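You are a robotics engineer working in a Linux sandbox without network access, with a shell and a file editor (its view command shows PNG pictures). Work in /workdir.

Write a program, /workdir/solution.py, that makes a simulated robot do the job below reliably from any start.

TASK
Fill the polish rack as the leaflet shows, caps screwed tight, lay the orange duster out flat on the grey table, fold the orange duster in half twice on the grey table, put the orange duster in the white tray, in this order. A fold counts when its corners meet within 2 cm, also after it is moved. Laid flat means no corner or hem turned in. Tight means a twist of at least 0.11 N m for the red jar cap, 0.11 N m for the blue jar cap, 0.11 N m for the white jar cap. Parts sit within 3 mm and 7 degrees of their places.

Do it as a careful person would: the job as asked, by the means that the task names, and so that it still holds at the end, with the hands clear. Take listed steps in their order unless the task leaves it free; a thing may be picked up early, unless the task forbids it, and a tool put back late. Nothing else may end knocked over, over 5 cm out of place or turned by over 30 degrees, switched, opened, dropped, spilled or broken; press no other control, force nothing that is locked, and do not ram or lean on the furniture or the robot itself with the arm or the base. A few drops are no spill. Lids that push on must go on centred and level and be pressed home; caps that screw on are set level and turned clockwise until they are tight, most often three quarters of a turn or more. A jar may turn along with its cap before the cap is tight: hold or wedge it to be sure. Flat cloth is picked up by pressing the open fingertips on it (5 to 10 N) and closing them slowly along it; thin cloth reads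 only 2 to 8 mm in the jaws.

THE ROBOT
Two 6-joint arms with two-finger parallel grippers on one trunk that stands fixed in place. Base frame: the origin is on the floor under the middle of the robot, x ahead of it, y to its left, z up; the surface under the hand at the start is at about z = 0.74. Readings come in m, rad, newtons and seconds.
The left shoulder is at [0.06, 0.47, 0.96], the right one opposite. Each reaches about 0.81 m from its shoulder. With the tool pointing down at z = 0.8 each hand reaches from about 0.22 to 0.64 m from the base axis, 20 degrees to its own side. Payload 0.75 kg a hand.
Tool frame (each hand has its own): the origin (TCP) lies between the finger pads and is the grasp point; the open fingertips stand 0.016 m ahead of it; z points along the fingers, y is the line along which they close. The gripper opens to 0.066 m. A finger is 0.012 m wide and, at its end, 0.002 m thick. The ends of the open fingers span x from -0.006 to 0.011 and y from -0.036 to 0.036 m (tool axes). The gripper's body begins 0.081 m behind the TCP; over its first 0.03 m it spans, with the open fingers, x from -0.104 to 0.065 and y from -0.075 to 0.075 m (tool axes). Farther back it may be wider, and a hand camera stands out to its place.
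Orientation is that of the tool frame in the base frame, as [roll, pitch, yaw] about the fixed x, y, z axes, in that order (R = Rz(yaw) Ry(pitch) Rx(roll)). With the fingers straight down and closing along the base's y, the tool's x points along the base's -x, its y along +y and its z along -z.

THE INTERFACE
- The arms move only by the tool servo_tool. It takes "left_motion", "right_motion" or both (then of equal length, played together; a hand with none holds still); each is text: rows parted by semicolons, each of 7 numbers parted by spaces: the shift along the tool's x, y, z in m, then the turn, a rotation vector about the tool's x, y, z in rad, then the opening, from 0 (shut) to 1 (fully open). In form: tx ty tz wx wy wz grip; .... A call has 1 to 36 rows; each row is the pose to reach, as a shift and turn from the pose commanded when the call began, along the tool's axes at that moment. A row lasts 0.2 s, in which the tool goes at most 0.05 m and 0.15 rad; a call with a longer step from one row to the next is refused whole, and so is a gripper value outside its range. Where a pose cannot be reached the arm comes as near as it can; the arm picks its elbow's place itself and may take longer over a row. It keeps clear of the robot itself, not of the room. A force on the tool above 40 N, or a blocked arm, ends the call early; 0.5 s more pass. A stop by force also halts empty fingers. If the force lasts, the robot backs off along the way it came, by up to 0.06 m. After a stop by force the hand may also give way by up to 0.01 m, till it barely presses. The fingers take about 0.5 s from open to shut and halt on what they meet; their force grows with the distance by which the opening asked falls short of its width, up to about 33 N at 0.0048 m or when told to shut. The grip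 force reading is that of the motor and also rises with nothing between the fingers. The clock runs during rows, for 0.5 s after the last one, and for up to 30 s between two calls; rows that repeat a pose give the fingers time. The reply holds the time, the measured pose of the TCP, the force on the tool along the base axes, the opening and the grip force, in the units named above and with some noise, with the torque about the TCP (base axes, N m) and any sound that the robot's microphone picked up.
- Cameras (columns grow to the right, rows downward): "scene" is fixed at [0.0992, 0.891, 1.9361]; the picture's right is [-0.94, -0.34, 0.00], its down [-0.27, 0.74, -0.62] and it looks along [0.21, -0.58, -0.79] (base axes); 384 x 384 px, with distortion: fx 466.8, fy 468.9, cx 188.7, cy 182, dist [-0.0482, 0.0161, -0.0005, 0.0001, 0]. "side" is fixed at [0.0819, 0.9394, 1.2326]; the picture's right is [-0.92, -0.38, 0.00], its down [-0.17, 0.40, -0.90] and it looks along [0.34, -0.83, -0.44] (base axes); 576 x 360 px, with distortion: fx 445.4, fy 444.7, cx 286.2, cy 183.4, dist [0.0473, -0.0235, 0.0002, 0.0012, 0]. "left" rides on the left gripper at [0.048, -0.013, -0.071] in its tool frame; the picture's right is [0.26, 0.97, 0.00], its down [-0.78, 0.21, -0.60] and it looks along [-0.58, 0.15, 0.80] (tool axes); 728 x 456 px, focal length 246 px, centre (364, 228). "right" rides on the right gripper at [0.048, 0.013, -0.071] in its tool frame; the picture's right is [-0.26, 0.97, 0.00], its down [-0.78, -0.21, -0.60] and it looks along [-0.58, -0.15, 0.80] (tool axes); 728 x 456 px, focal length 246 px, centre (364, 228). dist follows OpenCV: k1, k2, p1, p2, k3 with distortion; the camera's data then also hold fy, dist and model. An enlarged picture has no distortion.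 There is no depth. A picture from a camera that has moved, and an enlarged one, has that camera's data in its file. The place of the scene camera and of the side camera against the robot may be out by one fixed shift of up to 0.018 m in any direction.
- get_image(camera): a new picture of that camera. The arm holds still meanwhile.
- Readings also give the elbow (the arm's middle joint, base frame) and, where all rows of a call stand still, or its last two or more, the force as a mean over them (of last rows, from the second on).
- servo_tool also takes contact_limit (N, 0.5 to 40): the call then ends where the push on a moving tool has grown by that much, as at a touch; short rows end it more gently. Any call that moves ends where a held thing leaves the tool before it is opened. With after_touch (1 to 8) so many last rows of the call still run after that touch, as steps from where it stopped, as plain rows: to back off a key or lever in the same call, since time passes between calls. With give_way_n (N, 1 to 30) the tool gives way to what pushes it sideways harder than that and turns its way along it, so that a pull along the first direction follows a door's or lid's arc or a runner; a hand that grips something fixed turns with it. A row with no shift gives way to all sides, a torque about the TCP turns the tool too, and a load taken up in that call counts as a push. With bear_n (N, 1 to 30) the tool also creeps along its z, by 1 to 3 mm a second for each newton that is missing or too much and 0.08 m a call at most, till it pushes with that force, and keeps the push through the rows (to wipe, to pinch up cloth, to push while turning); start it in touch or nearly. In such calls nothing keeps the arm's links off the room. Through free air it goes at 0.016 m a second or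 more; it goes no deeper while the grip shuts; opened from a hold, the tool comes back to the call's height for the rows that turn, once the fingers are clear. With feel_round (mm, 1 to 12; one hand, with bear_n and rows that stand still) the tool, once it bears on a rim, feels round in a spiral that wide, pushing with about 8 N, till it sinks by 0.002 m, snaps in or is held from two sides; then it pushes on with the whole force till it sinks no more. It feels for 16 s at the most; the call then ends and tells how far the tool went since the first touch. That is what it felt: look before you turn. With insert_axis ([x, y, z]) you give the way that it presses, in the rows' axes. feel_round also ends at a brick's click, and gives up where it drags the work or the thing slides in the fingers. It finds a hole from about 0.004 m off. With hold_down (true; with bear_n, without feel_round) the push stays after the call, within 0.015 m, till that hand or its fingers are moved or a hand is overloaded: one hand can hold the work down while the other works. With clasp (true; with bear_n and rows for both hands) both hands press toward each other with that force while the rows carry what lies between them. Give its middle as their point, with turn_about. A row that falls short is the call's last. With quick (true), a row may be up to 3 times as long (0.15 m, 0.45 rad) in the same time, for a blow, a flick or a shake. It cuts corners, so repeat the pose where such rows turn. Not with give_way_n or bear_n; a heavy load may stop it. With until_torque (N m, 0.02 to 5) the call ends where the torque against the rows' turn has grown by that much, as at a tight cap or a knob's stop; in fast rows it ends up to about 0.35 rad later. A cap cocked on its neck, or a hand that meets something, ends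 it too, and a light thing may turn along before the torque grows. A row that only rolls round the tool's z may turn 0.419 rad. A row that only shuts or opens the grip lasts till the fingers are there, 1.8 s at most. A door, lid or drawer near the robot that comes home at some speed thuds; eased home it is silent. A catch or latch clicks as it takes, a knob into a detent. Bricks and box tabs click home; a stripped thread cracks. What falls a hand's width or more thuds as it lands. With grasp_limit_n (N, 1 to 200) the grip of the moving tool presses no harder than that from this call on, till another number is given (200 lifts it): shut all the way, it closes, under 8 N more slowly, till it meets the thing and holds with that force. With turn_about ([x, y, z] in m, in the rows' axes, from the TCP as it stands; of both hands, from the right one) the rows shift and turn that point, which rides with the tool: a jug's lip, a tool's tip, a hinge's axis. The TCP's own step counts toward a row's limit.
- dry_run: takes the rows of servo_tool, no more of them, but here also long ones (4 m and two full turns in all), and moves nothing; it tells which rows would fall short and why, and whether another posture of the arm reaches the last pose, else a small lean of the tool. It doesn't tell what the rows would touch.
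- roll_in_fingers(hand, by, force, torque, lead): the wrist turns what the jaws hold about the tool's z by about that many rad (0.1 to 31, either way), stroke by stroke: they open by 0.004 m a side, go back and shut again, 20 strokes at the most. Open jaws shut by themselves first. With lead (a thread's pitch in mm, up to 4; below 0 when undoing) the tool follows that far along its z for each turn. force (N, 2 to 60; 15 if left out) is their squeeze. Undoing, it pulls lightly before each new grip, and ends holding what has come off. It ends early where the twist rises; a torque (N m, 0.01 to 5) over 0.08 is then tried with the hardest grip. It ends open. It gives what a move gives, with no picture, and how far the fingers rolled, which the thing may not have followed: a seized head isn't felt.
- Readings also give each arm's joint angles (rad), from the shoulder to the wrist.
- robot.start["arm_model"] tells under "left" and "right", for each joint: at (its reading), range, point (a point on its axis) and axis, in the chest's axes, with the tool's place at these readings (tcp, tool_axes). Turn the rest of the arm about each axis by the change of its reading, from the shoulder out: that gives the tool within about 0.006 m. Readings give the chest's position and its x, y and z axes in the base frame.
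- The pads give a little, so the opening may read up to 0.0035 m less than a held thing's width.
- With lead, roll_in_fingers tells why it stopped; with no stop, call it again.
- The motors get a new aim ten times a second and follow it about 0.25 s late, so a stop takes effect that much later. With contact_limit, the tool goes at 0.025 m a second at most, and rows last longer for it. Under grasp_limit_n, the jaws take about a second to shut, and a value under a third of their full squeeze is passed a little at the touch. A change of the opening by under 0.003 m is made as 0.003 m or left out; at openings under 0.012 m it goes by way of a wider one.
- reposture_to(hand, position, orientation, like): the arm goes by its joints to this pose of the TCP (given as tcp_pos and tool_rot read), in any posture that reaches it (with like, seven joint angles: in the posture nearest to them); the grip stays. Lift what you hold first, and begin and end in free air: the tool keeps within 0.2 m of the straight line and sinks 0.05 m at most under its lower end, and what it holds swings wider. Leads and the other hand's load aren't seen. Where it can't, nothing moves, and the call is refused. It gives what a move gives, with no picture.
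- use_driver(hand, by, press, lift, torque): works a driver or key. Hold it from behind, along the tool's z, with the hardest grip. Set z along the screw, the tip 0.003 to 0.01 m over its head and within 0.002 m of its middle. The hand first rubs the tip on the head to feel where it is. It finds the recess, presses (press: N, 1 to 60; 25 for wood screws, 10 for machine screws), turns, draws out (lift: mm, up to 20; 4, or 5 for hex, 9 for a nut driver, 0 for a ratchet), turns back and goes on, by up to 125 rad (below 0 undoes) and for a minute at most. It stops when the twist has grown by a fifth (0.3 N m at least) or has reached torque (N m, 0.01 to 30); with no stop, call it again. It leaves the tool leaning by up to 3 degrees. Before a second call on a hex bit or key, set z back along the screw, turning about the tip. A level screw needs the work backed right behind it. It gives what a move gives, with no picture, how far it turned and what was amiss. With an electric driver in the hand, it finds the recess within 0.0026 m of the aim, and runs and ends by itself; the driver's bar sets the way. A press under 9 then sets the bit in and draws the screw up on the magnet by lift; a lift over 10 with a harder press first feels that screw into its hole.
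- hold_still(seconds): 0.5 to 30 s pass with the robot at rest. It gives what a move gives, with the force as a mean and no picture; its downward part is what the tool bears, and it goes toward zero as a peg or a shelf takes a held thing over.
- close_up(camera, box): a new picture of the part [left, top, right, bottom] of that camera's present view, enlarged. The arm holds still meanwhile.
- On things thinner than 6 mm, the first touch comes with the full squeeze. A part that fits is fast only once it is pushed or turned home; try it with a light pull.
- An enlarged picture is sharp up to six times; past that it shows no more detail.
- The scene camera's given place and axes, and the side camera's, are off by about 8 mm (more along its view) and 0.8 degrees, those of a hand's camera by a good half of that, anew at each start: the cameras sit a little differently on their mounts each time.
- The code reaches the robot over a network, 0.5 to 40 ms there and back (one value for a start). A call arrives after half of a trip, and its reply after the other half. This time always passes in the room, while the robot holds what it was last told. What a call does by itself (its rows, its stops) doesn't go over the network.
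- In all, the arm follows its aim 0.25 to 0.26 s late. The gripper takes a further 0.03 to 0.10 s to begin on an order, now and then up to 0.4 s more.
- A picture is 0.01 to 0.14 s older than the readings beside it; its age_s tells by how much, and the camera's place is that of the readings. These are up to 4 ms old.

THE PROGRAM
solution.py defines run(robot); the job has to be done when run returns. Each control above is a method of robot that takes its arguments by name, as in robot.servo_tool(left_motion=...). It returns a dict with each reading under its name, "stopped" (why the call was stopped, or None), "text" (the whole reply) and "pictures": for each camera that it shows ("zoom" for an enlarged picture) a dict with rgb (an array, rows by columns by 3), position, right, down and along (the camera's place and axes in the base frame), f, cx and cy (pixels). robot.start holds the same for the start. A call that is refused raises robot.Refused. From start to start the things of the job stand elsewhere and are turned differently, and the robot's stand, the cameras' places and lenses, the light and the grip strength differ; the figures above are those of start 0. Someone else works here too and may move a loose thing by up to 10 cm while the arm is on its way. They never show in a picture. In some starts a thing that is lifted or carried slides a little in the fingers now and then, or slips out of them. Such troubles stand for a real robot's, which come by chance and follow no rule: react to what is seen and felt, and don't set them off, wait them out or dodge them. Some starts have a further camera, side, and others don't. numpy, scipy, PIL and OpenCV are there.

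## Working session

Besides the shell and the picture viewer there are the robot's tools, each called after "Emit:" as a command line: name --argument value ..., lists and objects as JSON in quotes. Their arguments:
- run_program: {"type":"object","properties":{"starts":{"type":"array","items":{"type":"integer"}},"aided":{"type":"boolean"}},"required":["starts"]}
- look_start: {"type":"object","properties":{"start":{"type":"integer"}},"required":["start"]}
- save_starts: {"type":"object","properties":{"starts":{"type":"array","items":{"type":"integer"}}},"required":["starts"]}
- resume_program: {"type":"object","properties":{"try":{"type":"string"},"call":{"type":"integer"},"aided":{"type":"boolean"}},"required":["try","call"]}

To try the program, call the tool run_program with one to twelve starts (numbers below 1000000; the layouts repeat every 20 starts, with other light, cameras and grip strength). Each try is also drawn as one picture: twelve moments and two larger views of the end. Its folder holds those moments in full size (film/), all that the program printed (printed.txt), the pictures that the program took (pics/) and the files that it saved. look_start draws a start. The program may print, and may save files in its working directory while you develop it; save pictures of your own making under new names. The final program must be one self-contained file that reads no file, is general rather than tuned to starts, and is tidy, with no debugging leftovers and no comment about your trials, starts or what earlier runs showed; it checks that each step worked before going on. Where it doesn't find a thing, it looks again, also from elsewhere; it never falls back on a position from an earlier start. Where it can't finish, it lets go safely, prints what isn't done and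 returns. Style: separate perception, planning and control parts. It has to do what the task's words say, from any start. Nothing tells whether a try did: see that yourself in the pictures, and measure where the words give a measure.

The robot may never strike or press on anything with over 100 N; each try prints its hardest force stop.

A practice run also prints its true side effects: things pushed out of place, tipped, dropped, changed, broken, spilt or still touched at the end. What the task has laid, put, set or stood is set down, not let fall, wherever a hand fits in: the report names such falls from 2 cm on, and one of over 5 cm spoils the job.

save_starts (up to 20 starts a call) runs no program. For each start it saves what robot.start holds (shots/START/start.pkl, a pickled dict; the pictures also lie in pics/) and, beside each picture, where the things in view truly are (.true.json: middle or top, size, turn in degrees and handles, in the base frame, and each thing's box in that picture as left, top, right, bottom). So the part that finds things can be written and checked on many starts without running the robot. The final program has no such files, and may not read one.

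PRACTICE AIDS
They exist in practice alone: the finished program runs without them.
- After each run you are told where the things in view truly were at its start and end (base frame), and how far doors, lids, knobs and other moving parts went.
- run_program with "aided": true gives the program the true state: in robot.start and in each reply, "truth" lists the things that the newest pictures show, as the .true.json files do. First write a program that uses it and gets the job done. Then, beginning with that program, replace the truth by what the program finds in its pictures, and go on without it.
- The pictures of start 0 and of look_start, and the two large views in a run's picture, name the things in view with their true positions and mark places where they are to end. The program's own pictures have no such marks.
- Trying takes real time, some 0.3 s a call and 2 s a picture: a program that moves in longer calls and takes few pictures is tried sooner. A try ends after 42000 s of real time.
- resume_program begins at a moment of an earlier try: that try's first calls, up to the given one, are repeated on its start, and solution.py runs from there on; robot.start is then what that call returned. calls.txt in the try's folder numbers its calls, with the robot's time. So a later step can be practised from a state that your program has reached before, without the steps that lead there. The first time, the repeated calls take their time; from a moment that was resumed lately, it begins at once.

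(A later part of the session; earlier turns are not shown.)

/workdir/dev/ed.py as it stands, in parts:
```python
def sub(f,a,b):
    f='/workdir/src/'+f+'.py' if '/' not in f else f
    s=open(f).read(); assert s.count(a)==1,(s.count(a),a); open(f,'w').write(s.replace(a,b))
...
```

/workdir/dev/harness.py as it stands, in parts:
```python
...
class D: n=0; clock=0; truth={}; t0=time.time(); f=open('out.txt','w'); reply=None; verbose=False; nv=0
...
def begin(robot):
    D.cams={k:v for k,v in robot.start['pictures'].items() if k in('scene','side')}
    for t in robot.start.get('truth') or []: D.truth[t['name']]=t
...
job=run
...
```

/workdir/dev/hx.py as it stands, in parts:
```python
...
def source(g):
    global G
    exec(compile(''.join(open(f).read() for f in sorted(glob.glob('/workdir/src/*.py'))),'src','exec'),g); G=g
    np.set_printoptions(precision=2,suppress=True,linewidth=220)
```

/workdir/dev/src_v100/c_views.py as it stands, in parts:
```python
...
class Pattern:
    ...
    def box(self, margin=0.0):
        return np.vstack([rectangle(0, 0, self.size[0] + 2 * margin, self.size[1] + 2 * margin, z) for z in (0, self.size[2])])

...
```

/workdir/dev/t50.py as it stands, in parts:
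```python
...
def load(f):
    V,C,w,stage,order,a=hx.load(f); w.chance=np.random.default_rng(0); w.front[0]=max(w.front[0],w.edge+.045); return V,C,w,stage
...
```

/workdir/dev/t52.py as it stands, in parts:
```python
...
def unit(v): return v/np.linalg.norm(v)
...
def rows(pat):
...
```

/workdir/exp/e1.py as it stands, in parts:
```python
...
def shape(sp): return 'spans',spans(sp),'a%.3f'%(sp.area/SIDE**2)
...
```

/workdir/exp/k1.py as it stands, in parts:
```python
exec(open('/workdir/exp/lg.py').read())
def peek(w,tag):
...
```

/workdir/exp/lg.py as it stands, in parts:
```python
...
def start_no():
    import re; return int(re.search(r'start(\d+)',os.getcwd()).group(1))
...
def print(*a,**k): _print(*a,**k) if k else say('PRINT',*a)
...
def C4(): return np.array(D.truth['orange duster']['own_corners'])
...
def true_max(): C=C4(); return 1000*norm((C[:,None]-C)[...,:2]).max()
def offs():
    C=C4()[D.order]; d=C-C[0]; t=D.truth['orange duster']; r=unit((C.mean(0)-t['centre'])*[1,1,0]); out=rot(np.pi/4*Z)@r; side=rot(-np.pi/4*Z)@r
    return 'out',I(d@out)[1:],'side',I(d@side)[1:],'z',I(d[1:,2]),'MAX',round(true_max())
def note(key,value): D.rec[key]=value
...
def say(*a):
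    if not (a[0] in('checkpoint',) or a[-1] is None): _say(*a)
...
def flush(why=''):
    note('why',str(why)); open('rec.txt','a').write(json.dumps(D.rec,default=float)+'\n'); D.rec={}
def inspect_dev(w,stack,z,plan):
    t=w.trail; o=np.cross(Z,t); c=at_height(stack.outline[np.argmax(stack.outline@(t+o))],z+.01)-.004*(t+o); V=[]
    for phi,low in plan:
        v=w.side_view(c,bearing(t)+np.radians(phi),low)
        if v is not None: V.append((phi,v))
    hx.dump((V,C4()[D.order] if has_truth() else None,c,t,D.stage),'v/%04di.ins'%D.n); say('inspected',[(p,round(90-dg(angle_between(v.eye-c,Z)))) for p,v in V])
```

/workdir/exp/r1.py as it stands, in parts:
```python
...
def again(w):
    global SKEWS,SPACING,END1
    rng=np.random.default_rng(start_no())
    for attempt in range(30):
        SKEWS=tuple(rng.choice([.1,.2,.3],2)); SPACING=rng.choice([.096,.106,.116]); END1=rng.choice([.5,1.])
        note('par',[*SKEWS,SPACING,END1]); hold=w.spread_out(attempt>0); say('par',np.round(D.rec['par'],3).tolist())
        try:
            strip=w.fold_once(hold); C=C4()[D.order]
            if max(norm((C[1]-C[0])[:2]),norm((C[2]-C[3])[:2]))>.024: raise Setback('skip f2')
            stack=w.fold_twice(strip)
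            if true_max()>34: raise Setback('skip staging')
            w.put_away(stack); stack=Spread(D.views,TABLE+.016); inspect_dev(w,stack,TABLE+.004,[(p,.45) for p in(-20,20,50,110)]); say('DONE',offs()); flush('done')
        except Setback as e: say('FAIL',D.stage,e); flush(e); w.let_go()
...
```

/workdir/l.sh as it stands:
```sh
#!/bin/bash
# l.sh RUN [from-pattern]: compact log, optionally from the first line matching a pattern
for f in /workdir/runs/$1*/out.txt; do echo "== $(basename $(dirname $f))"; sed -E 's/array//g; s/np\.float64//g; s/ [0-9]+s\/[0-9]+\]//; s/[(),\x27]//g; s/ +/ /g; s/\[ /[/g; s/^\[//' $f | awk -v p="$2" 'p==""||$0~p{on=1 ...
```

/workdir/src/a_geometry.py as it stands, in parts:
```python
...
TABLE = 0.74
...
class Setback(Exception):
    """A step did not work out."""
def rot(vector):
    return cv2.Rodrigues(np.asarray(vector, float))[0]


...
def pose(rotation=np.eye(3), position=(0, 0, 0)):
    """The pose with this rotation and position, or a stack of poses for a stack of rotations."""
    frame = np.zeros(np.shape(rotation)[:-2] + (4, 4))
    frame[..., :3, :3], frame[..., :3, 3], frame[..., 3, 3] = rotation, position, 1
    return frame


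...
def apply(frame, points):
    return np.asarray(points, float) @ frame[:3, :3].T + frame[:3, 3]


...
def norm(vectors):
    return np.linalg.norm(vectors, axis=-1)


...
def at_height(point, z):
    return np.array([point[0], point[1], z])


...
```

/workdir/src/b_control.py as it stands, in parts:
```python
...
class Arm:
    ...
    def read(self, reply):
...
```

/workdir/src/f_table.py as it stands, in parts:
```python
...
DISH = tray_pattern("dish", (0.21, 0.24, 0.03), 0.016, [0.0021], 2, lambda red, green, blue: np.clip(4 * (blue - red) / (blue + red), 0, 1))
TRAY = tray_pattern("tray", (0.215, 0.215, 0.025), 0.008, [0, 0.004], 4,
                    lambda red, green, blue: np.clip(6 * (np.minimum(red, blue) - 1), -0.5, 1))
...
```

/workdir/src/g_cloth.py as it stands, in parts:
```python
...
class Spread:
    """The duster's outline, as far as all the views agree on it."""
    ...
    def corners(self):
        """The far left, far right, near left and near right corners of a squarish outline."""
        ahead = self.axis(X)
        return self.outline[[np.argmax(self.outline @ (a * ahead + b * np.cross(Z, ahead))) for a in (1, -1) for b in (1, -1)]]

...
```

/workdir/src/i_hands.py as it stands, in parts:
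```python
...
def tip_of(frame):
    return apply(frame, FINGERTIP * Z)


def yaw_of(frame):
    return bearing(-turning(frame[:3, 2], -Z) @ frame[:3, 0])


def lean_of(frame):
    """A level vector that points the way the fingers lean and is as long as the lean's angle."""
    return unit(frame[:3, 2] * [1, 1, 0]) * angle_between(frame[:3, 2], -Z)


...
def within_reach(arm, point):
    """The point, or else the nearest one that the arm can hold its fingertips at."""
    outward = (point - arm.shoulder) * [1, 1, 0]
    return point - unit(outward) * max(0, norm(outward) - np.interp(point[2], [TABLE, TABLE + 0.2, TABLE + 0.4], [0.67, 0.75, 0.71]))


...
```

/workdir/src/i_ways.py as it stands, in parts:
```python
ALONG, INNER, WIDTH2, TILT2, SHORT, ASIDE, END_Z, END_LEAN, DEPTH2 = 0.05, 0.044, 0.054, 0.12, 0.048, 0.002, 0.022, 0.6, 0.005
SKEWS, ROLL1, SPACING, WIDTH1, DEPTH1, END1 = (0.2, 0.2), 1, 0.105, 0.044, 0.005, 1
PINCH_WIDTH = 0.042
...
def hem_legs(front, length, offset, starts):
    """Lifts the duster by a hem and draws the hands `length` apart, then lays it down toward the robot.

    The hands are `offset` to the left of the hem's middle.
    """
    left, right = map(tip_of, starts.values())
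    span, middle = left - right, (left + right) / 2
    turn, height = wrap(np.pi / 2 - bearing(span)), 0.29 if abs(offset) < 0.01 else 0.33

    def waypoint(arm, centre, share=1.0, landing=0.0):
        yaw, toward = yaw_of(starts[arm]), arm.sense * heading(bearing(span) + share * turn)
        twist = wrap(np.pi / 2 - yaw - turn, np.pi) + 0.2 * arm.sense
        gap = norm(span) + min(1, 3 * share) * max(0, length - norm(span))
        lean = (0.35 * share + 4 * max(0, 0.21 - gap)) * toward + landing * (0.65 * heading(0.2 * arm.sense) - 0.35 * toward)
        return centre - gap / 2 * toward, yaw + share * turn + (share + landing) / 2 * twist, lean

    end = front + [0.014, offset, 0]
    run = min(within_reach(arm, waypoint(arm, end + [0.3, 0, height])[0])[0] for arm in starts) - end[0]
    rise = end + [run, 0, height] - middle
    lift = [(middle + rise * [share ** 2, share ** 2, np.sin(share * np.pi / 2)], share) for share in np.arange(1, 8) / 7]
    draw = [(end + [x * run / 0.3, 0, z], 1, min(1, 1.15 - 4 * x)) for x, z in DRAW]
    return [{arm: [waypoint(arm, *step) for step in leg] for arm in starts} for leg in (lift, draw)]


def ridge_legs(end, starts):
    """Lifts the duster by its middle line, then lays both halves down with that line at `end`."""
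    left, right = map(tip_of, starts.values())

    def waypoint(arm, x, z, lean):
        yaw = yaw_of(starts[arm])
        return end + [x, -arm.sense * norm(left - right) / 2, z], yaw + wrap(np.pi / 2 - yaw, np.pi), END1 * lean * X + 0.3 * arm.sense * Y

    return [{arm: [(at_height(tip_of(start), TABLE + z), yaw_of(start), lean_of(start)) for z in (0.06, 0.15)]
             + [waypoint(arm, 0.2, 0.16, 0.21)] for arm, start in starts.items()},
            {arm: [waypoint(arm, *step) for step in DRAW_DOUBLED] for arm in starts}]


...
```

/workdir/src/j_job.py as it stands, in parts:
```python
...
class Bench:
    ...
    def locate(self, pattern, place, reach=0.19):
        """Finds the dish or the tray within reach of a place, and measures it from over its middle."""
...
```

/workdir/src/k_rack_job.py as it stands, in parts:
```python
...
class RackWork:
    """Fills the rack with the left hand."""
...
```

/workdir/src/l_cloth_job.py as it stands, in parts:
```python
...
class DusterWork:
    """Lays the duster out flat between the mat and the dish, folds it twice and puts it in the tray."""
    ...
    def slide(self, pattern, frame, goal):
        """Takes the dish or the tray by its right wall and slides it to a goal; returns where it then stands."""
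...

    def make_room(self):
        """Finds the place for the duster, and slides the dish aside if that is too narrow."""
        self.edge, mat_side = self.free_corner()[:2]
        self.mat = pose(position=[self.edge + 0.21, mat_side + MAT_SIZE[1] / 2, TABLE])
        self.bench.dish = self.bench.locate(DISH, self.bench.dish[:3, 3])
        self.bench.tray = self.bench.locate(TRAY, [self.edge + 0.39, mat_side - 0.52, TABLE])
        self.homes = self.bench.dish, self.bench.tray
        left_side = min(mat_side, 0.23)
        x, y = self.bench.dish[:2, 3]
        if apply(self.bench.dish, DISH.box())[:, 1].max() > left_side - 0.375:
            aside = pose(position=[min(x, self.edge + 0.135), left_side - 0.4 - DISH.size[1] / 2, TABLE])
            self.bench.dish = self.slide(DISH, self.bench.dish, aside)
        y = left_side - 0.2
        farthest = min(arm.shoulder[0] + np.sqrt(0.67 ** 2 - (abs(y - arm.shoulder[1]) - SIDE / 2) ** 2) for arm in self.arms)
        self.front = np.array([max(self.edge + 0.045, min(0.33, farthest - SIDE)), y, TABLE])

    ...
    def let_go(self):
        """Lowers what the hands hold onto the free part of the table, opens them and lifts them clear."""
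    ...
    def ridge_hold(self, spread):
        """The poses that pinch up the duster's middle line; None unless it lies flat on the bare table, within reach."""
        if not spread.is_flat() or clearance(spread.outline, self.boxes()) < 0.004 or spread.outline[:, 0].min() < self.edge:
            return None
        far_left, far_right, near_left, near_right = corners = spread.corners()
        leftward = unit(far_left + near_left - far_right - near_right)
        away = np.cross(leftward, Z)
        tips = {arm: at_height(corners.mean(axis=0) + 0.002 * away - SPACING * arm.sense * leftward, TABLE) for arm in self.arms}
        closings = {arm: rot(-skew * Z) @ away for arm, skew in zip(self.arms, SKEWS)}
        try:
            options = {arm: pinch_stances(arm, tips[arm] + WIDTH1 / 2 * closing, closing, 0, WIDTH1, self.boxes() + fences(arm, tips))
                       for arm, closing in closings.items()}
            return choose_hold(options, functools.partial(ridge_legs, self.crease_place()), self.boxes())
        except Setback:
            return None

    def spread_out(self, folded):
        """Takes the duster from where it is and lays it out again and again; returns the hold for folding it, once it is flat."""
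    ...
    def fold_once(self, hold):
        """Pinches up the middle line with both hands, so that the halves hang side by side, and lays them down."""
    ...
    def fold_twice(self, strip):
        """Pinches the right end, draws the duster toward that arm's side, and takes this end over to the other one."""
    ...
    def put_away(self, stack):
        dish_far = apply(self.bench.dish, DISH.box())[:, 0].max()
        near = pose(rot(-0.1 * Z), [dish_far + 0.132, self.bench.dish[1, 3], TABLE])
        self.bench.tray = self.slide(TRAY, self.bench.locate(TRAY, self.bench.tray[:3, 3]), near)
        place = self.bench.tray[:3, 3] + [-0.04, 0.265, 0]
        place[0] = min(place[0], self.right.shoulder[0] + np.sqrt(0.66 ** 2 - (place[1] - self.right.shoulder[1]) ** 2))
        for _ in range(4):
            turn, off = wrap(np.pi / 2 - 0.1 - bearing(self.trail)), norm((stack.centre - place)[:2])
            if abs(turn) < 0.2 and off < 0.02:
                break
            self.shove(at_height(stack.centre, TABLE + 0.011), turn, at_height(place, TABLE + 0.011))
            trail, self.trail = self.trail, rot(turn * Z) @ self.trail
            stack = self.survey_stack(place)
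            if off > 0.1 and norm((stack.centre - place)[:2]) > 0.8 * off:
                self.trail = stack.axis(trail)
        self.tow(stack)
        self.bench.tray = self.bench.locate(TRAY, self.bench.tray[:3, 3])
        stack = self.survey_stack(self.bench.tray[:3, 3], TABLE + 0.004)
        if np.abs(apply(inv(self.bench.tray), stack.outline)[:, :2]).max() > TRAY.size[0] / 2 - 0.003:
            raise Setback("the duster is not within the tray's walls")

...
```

```bash
cd /workdir && ./l.sh 113; cat dev/sm.py | head -20; python - <<'E'
import cv2,glob,numpy as np
fs=sorted(glob.glob('/workdir/runs/113*/v/[0-9][0-9][0-9][0-9].png')); ims=[cv2.resize(cv2.imread(f),(300,300),interpolation=cv2.INTER_AREA) for f in fs]
while len(ims)%5: ims.append(ims[0]*0)
cv2.imwrite('/workdir/view/m.png',np.vstack([np.hstack(ims[i:i+5]) for i in range(0,len(ims),5)]))
E
```

```text
== 113_start432
230 before out [9 12 -3] side [-1 2 -4] z [5 12 19] MAX 16 66.0
234 call servo_tool {grasp_limit_n: 200} stopped in row 8 right hand: the held thing left the tool; the commanded pose is now the measured one []
236 scooped out [9 11 -4] side [-1 3 -4] z [5 12 20] MAX 17 8.2
238 way0 out [9 12 -5] side [-1 4 3] z [5 11 17] MAX 17 7.8
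240 way2 out [8 13 -4] side [-8 -2 -3] z [12 21 30] MAX 17 7.8
242 way4 out [8 15 -3] side [-13 -12 -10] z [4 13 20] MAX 19 7.8
244 way6 out [8 14 -4] side [-13 -13 -11] z [4 12 21] MAX 19 7.8
246 up0.03 out [9 14 -4] side [-13 -12 -10] z [4 12 20] MAX 18 7.8
248 down out [9 14 -4] side [-13 -13 -11] z [4 12 20] MAX 19 7.8
250 up0.05 out [9 14 -4] side [-12 -11 -9] z [4 11 19] MAX 18 7.8
252 down out [8 14 -4] side [-13 -13 -11] z [4 12 20] MAX 19 7.8
254 up0.07 out [10 16 -2] side [-11 -10 -8] z [4 9 17] MAX 19 7.8
256 down out [9 15 -3] side [-13 -13 -11] z [4 13 20] MAX 20 7.8
259 open out [10 15 -2] side [-13 -12 -11] z [4 13 20] MAX 19 39.8
# montage of chosen charts: sm.py cols height run:n,n,... ...
import sys,glob,cv2,numpy as np
cols,H=int(sys.argv[1]),int(sys.argv[2]); ims=[]
for a in sys.argv[3:]:
    r,ns=a.split(':')
    for n in ns.split(','):
        f=sorted(glob.glob('/workdir/runs/%s*/v/%04d*.png'%(r,int(n))))[0]; im=cv2.imread(f)
        im=cv2.resize(im,None,fx=H/im.shape[0],fy=H/im.shape[0],interpolation=cv2.INTER_AREA)[:H].copy(); cv2.putText(im,r[-3:]+':'+n,(2,12),0,.45,(0,255,255)); ims.append(im)
rows=[np.hstack(ims[i:i+cols]) for i in range(0,len(ims),cols)]; W=max(r.shape[1] for r in rows)
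cv2.imwrite('/workdir/view/m.png',np.vstack([np.pad(r,((0,0),(0,W-r.shape[1]),(0,0))) for r in rows]))
```

View /workdir/view/m.png

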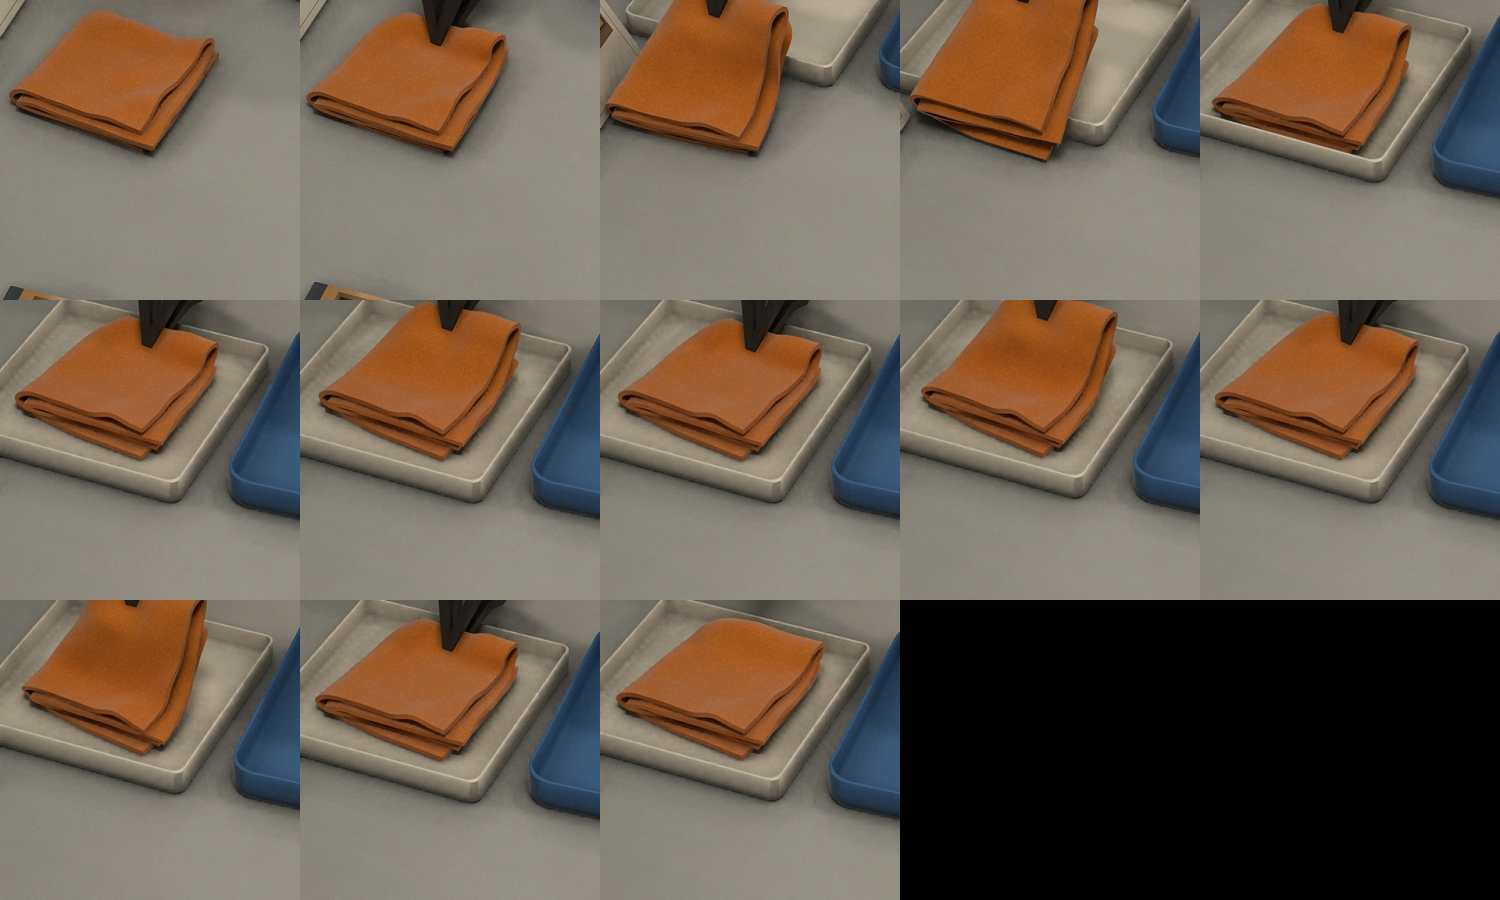

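```bash
cd /workdir && cat > dev/t56.py <<'E'
import sys,glob; sys.path.insert(0,'/workdir/dev'); import hx; hx.source(globals())
from t52 import rows
R=[]
for r in rows('111'):
    if 'L' not in r: continue
    n=r['flat']['n']; f=glob.glob(r['dir']+'/v/%04ds.spr'%n)
    views,C,w,stage,order,a=hx.load(f[0]); sp=Spread(views); fl,fr,nl,nr=c=sp.corners(); left=unit(fl+nl-fr-nr); away=np.cross(left,Z); mid=c.mean(0)
    own=[]
    for v in views[:2]:
        s=Spread([v]); cc=s.corners(); own.append(cc)
    # right view first, then left
    dl=((own[1][0]+own[1][2])/2-mid)@away; dr=((own[0][1]+own[0][3])/2-mid)@away
    T=np.array(r['flat']['C']); tl=norm(T[1]-T[0]); tr=norm(T[2]-T[3])
    R.append((int(r['start']),*r['par'],*r['pinch_f1'],*(1000*np.r_[r['L'][:2],r['R'][:2],r['shear'],r['near'],dl,dr,((fl+nl)/2-mid)@away,tl,tr,norm(fl-nl)]),r['yaw'],mid[0],T[0,2]*1000-740,T[3,2]*1000-740))
R=np.array(R); np.save('dev/t56.npy',R)
names='start skL skR spc end oL oR Lx Ly Rx Ry shear near dl dr ml tl tr spanL yaw midx zNL zNR'.split()
for k in (7,8,9,10):
    print(names[k],' '.join('%s %.2f'%(names[j],np.corrcoef(R[:,k],R[:,j])[0,1]) for j in range(len(names)) if j!=k and abs(np.corrcoef(R[:,k],R[:,j])[0,1])>.18))
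print(dict(zip(names,zip(R.mean(0).round(1).tolist(),R.std(0).round(1).tolist()))))
print(np.sort(R[:,7]).round().astype(int).tolist()); print(np.sort(R[:,9]).round().astype(int).tolist())
E
python dev/t56.py; python - <<'E'
import sys; sys.path.insert(0,'/workdir/dev')
from t52 import rows
from collections import Counter
print(Counter((r['start'],tuple(r['pose_f1'])) for r in rows('111') if 'pose_f1' in r).most_common(8))
E
```

```text
Lx skL -0.36 spc -0.20 end -0.19 Ly -0.48 Ry -0.46 shear -0.20 tl 0.25 yaw -0.24
Ly start -0.19 skL 0.26 Lx -0.48 Ry 0.75 shear 0.40 dl 0.24 yaw 0.53 zNL 0.24
Rx skL 0.18 Ry -0.24 tl -0.25
Ry skR 0.23 Lx -0.46 Ly 0.75 Rx -0.24 shear 0.36 dl 0.23 yaw 0.47 zNL 0.21 zNR -0.26
{'start': (549.0, 5.8), 'skL': (0.2, 0.1), 'skR': (0.2, 0.1), 'spc': (0.1, 0.0), 'end': (0.7, 0.2), 'oL': (5.0, 1.4), 'oR': (5.1, 1.4), 'Lx': (3.5, 11.4), 'Ly': (9.3, 8.6), 'Rx': (10.0, 7.4), 'Ry': (6.2, 10.0), 'shear': (-0.6, 3.9), 'near': (266.3, 3.4), 'dl': (3.5, 6.9), 'dr': (0.5, 0.7), 'ml': (0.0, 0.0), 'tl': (273.1, 2.7), 'tr': (273.4, 2.8), 'spanL': (269.8, 2.6), 'yaw': (-0.0, 0.1), 'midx': (0.5, 0.0), 'zNL': (5.5, 3.3), 'zNR': (6.5, 3.9)}
[-18, -15, -15, -15, -14, -14, -14, -13, -13, -11, -10, -9, -9, -8, -8, -7, -6, -5, -5, -4, -4, -2, -2, 0, 0, 0, 1, 2, 2, 2, 3, 4, 5, 5, 6, 6, 7, 7, 7, 7, 8, 9, 9, 9, 10, 10, 10, 10, 10, 11, 11, 11, 12, 13, 13, 13, 14, 14, 14, 14, 15, 17, 17, 18, 19, 21, 22, 40]
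[-9, -9, -3, 2, 4, 4, 5, 5, 5, 5, 5, 5, 6, 6, 6, 6, 6, 6, 7, 7, 7, 7, 7, 7, 7, 7, 8, 8, 8, 8, 8, 9, 9, 9, 10, 10, 10, 10, 10, 10, 10, 11, 11, 11, 11, 11, 11, 12, 12, 12, 13, 14, 14, 15, 15, 15, 15, 15, 15, 15, 15, 16, 17, 19, 19, 23, 30, 46]
[(('540', ('y-94 l18>-95', 'y86 l18>80')), 1), (('540', ('y89 l6>-89', 'y89 l18>81')), 1), (('540', ('y-98 l12>-103', 'y83 l13>64')), 1), (('540', ('y-88 l13>-94', 'y92 l13>77')), 1), (('540', ('y-86 l18>-93', 'y95 l18>76')), 1), (('540', ('y86 l6>-86', 'y87 l19>68')), 1), (('540', ('y-91 l12>-101', 'y90 l13>69')), 1), (('540', ('y-85 l18>-87', 'y95 l18>82')), 1)]
```

```bash
cd /workdir && cat > dev/t57.py <<'E'
import numpy as np
from scipy.optimize import least_squares
R=np.load('dev/t56.npy'); names='start skL skR spc end oL oR Lx Ly Rx Ry shear near dl dr ml tl tr spanL yaw midx zNL zNR'.split(); c=dict(zip(names,R.T))
def reg(y,xs,lab):
    A=np.column_stack([np.ones(len(y))]+[(c[k]-c[k].mean())/c[k].std() for k in xs]); f=least_squares(lambda p:A@p-y,np.zeros(A.shape[1]),loss='soft_l1',f_scale=3)
    print(lab,'c %.1f'%f.x[0],' '.join('%s %.1f'%(k,v) for k,v in zip(xs,f.x[1:])),'| mad %.1f'%(1.48*np.median(abs(f.fun))))
print({k:(round(c[k].mean(),3),round(c[k].std(),3)) for k in('yaw','midx','dl','dr')}, np.percentile(c['dl'],[10,25,50,75,90]))
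xs='skL skR spc end shear yaw midx tl tr near oL oR'.split()
for k in 'Lx Ly Rx Ry'.split(): reg(c[k],xs,k)
reg((c['Ly']+c['Ry'])/2,xs+['Lx','Rx'],'s')
o=np.argsort(c['yaw']); print(np.c_[c['yaw']*100,c['Lx'],c['Ly'],c['Rx'],c['Ry'],c['shear']][o].round().astype(int)[::2].T)
E
python dev/t57.py
```

```text
{'yaw': (np.float64(-0.009), np.float64(0.074)), 'midx': (np.float64(0.453), np.float64(0.017)), 'dl': (np.float64(3.512), np.float64(6.949)), 'dr': (np.float64(0.48), np.float64(0.677))} [-0.75325525 -0.11345836  0.42413561  2.32618493 15.5594721 ]
Lx c 3.6 skL -3.0 skR -0.8 spc -1.1 end -2.3 shear -2.1 yaw -2.3 midx -0.3 tl 1.2 tr 0.2 near -1.0 oL 2.4 oR -2.1 | mad 7.5
Ly c 9.1 skL 2.0 skR 1.2 spc -0.5 end 1.0 shear 2.7 yaw 4.0 midx 0.2 tl 0.6 tr -0.0 near 0.2 oL -1.8 oR -0.3 | mad 5.3
Rx c 9.6 skL 0.3 skR -0.9 spc -0.4 end -1.3 shear 1.2 yaw 0.1 midx 1.1 tl -1.2 tr -1.0 near -0.4 oL 0.9 oR -0.4 | mad 3.6
Ry c 7.0 skL 1.6 skR 2.4 spc -0.1 end 0.5 shear 2.1 yaw 4.1 midx 0.4 tl -0.5 tr -0.1 near 1.0 oL -1.6 oR -0.3 | mad 5.2
s c 7.7 skL 0.9 skR 0.9 spc -0.3 end -0.1 shear 1.6 yaw 2.3 midx 0.3 tl 0.8 tr 0.3 near 0.0 oL -0.6 oR -0.7 Lx -4.1 Rx 1.3 | mad 2.9
[[-19 -16 -13 -12 -10  -8  -7  -6  -5  -5  -5  -5  -3  -3  -2  -1  -1   0
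    0   0   2   2   2   2   3   4   5   6   7   7   8   9  11  13]
 [  6  19   7  10   4  11  -2  10   0  -6   7  18  14  10  22 -15  40  17
   -5   8  13   0  14   2 -11  17   1  -4   9 -18   2  10   0 -13]
 [  3   0   6   4   3   0  -5  -4  14  19   4   4   4   1  19  16   7   3
   12   1  -1   2   9   5  19   2   2  14  19  23   9   6  34  15]
 [  5   6  10   9   7   6  46  -3  15   7   9   8  14   5  12   7   6   6
   -9   5   7   4  10  15   7  11   5  11  23  10  11  11   7  15]
 [  3   1   7   3   1  -3 -47  -7  17  16   4   1   4   0   3  18   3   2
    8   5   0   3   5   3  22   3   4  10  15  18   8   8  22  18]
 [ -1  -3   1  -5  -7  -9  -1  -4  -4   0  -3  -8  -8   2   1   3   3  -1
    3  -3   1 -10   1  -4   1   1  -5   1   3  -4   4   6  -3  -1]]
```

```bash
cd /workdir && cat > /tmp/e.py <<'E'
exec(open('dev/ed.py').read())
f='src/i_ways.py'
sub(f,'SKEWS, ROLL1, SPACING, WIDTH1, DEPTH1, END1 = (0.2, 0.2), 1, 0.105, 0.044, 0.005, 1','SKEWS, ROLL1, SPACING, WIDTH1, DEPTH1, END1, TWIST, SLANT, BIAS = (0.0, 0.0), 1, 0.105, 0.044, 0.005, 1, 0.1, 0, 0.002')
sub(f,'''    run = min(within_reach(arm, waypoint(arm, end + [0.3, 0, height])[0])[0] for arm in starts) - end[0]
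    rise = end + [run, 0, height] - middle''','''    run = min(within_reach(arm, waypoint(arm, end + [0.3, 0.3 * SLANT, height])[0])[0] for arm in starts) - end[0]
    rise = end + [run, 0.3 * SLANT, height] - middle''')
sub(f,'[x * run / 0.3, 0, z]','[x * run / 0.3, x * SLANT, z]')
sub(f,'''    return [{arm: [(at_height(tip_of(start), TABLE + z), yaw_of(start), lean_of(start)) for z in (0.06, 0.15)]
             + [waypoint(arm, 0.2, 0.16, 0.21)] for arm, start in starts.items()},''','''    def lifted(start, z, share):
        turn, middle = rot(-share * TWIST * Z), (left + right) / 2
        return at_height(middle + turn @ (tip_of(start) - middle), TABLE + z), yaw_of(start) - share * TWIST, turn @ lean_of(start)

    return [{arm: [lifted(start, *step) for step in ((0.03, 0), (0.11, 1), (0.15, 1))]
             + [waypoint(arm, 0.2, 0.16, 0.21)] for arm, start in starts.items()},''')
f='src/l_cloth_job.py'
sub(f,'+ 0.002 * away - SPACING','+ BIAS * away - SPACING')
sub(f,'''            self.bench.dish = self.slide(DISH, self.bench.dish, aside)
''','''            self.bench.dish = self.slide(DISH, self.bench.dish, aside)
        if apply(self.bench.tray, TRAY.box())[:, 1].max() > left_side - 0.375:
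            self.draw_tray_near()
''')
sub(f,'''    def make_room(self):
        """Finds the place for the duster, and slides the dish aside if that is too narrow."""''','''    def draw_tray_near(self):
        """Slides the tray to just behind the dish, where the right hand reaches well."""
        near = pose(rot(-0.1 * Z), [apply(self.bench.dish, DISH.box())[:, 0].max() + 0.132, self.bench.dish[1, 3], TABLE])
        self.bench.tray = self.slide(TRAY, self.bench.locate(TRAY, self.bench.tray[:3, 3]), near)

    def make_room(self):
        """Finds the place for the duster, and slides the dish and the tray aside if that is too narrow."""''')
sub(f,'''        dish_far = apply(self.bench.dish, DISH.box())[:, 0].max()
        near = pose(rot(-0.1 * Z), [dish_far + 0.132, self.bench.dish[1, 3], TABLE])
        self.bench.tray = self.slide(TRAY, self.bench.locate(TRAY, self.bench.tray[:3, 3]), near)
''','''        self.draw_tray_near()
''')
E
python /tmp/e.py; cat > exp/r2.py <<'E'
# no rack; the cloth sequence again and again with random settings
exec(open('/workdir/exp/lg.py').read())
MINUTES=globals().get('MINUTES',100)
RackWork.fill=lambda w:None
_tow=DusterWork.tow
def tow(w,stack):
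    D.stage='shove'; inspect_dev(w,stack,TABLE,[(p,.35) for p in(-20,20,70,110)])
    _tow(w,stack)
DusterWork.tow=tow
def again(w):
    global SKEWS,TWIST,SLANT,BIAS,WIDTH1
    rng=np.random.default_rng(start_no())
    for attempt in range(40):
        SKEWS=(rng.choice([0,0,.1]),)*2; TWIST=rng.choice([0,.12,.3]); SLANT=rng.choice([0,0,.1]); BIAS=rng.choice([-.001,.002]); WIDTH1=rng.choice([.038,.046])
        note('par',[SKEWS[0],TWIST,SLANT,BIAS*1000,WIDTH1*1000]); hold=w.spread_out(attempt>0); say('par',np.round(D.rec['par'],3).tolist())
        try:
            strip=w.fold_once(hold); C=C4()[D.order]; L,R=C[1]-C[0],C[2]-C[3]
            if not(.005<L[1]<.014 and .003<R[1]<.015 and -.004<L[0]<.015 and R[0]<.015): raise Setback('skip f2')
            stack=w.fold_twice(strip)
            if true_max()>22: raise Setback('skip staging')
            w.put_away(stack); stack=Spread(D.views,TABLE+.016); inspect_dev(w,stack,TABLE+.004,[(p,.45) for p in(-20,20,110,140)]); say('DONE',offs()); flush('done')
        except Setback as e: say('FAIL',D.stage,e); flush(e); w.let_go()
DusterWork.fold_and_put_away=again
DusterWork.put_back=lambda w:None
def main(robot):
    begin(robot)
    try: job(robot)
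    except Cap: say('cap')
E
./build.py r2 && python dev/t51.py 1 2>&1 | tail -8 | cut -c1-200;  python dev/t50.py 7 2>&1 | tail -3 | cut -c1-200
```

```text
524 0676 [303, -96] [6, 8] 1 y-90 l11>-90 y90 l11>90 | rows 130 step 0.23 q4 0.31 q3 1.99 q5 1.40 END y-90 l42>-17 y90 l42>17 y-0 l30>-81 y-6 l43>84
526 0606 [355, -30] [-23, 16] 5 y-85 l11>-85 y95 l11>95 | rows 122 step 0.22 q4 0.42 q3 1.65 q5 1.16 END y-90 l42>-17 y90 l42>17 y0 l21>-77 y-6 l44>78
529 0582 [347, -38] [-7, 2] 2 y-88 l11>-88 y92 l11>92 | rows 124 step 0.22 q4 0.41 q3 1.69 q5 1.16 END y-90 l42>-17 y90 l42>17 y-0 l21>-77 y-6 l40>71
531 0714 [339, -44] [-14, 15] 7 y-83 l11>-83 y97 l11>97 | rows 126 step 0.23 q4 0.40 q3 1.72 q5 1.28 END y-90 l42>-17 y90 l42>17 y-0 l21>-77 y-6 l40>71
533 0668 [346, -40] [-21, -28] -10 X no hold 0.018 -0.002 END
535 0524 [306, -93] [4, -24] -6 y-96 l23>-96 y84 l11>84 | rows 126 step 0.23 q4 0.32 q3 2.04 q5 1.36 END y-90 l42>-17 y90 l42>17 y-0 l25>-90 y-6 l39>77
538 0739 [345, -24] [-2, -5] -1 y-91 l11>-91 y89 l11>89 | rows 128 step 0.23 q4 0.34 q3 1.65 q5 1.19 END y-90 l42>-17 y90 l42>17 y0 l27>-70 y-6 l44>78
539 0959 [330, 30] [6, 13] 4 X no hold 0.004 0.079 END
rt526 0540 0.21 7 none 0.2
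rt538 0530 0.31 9 none 0.2
Counter({'rows': 54, 'none': 6}) 212.4831359386444
```

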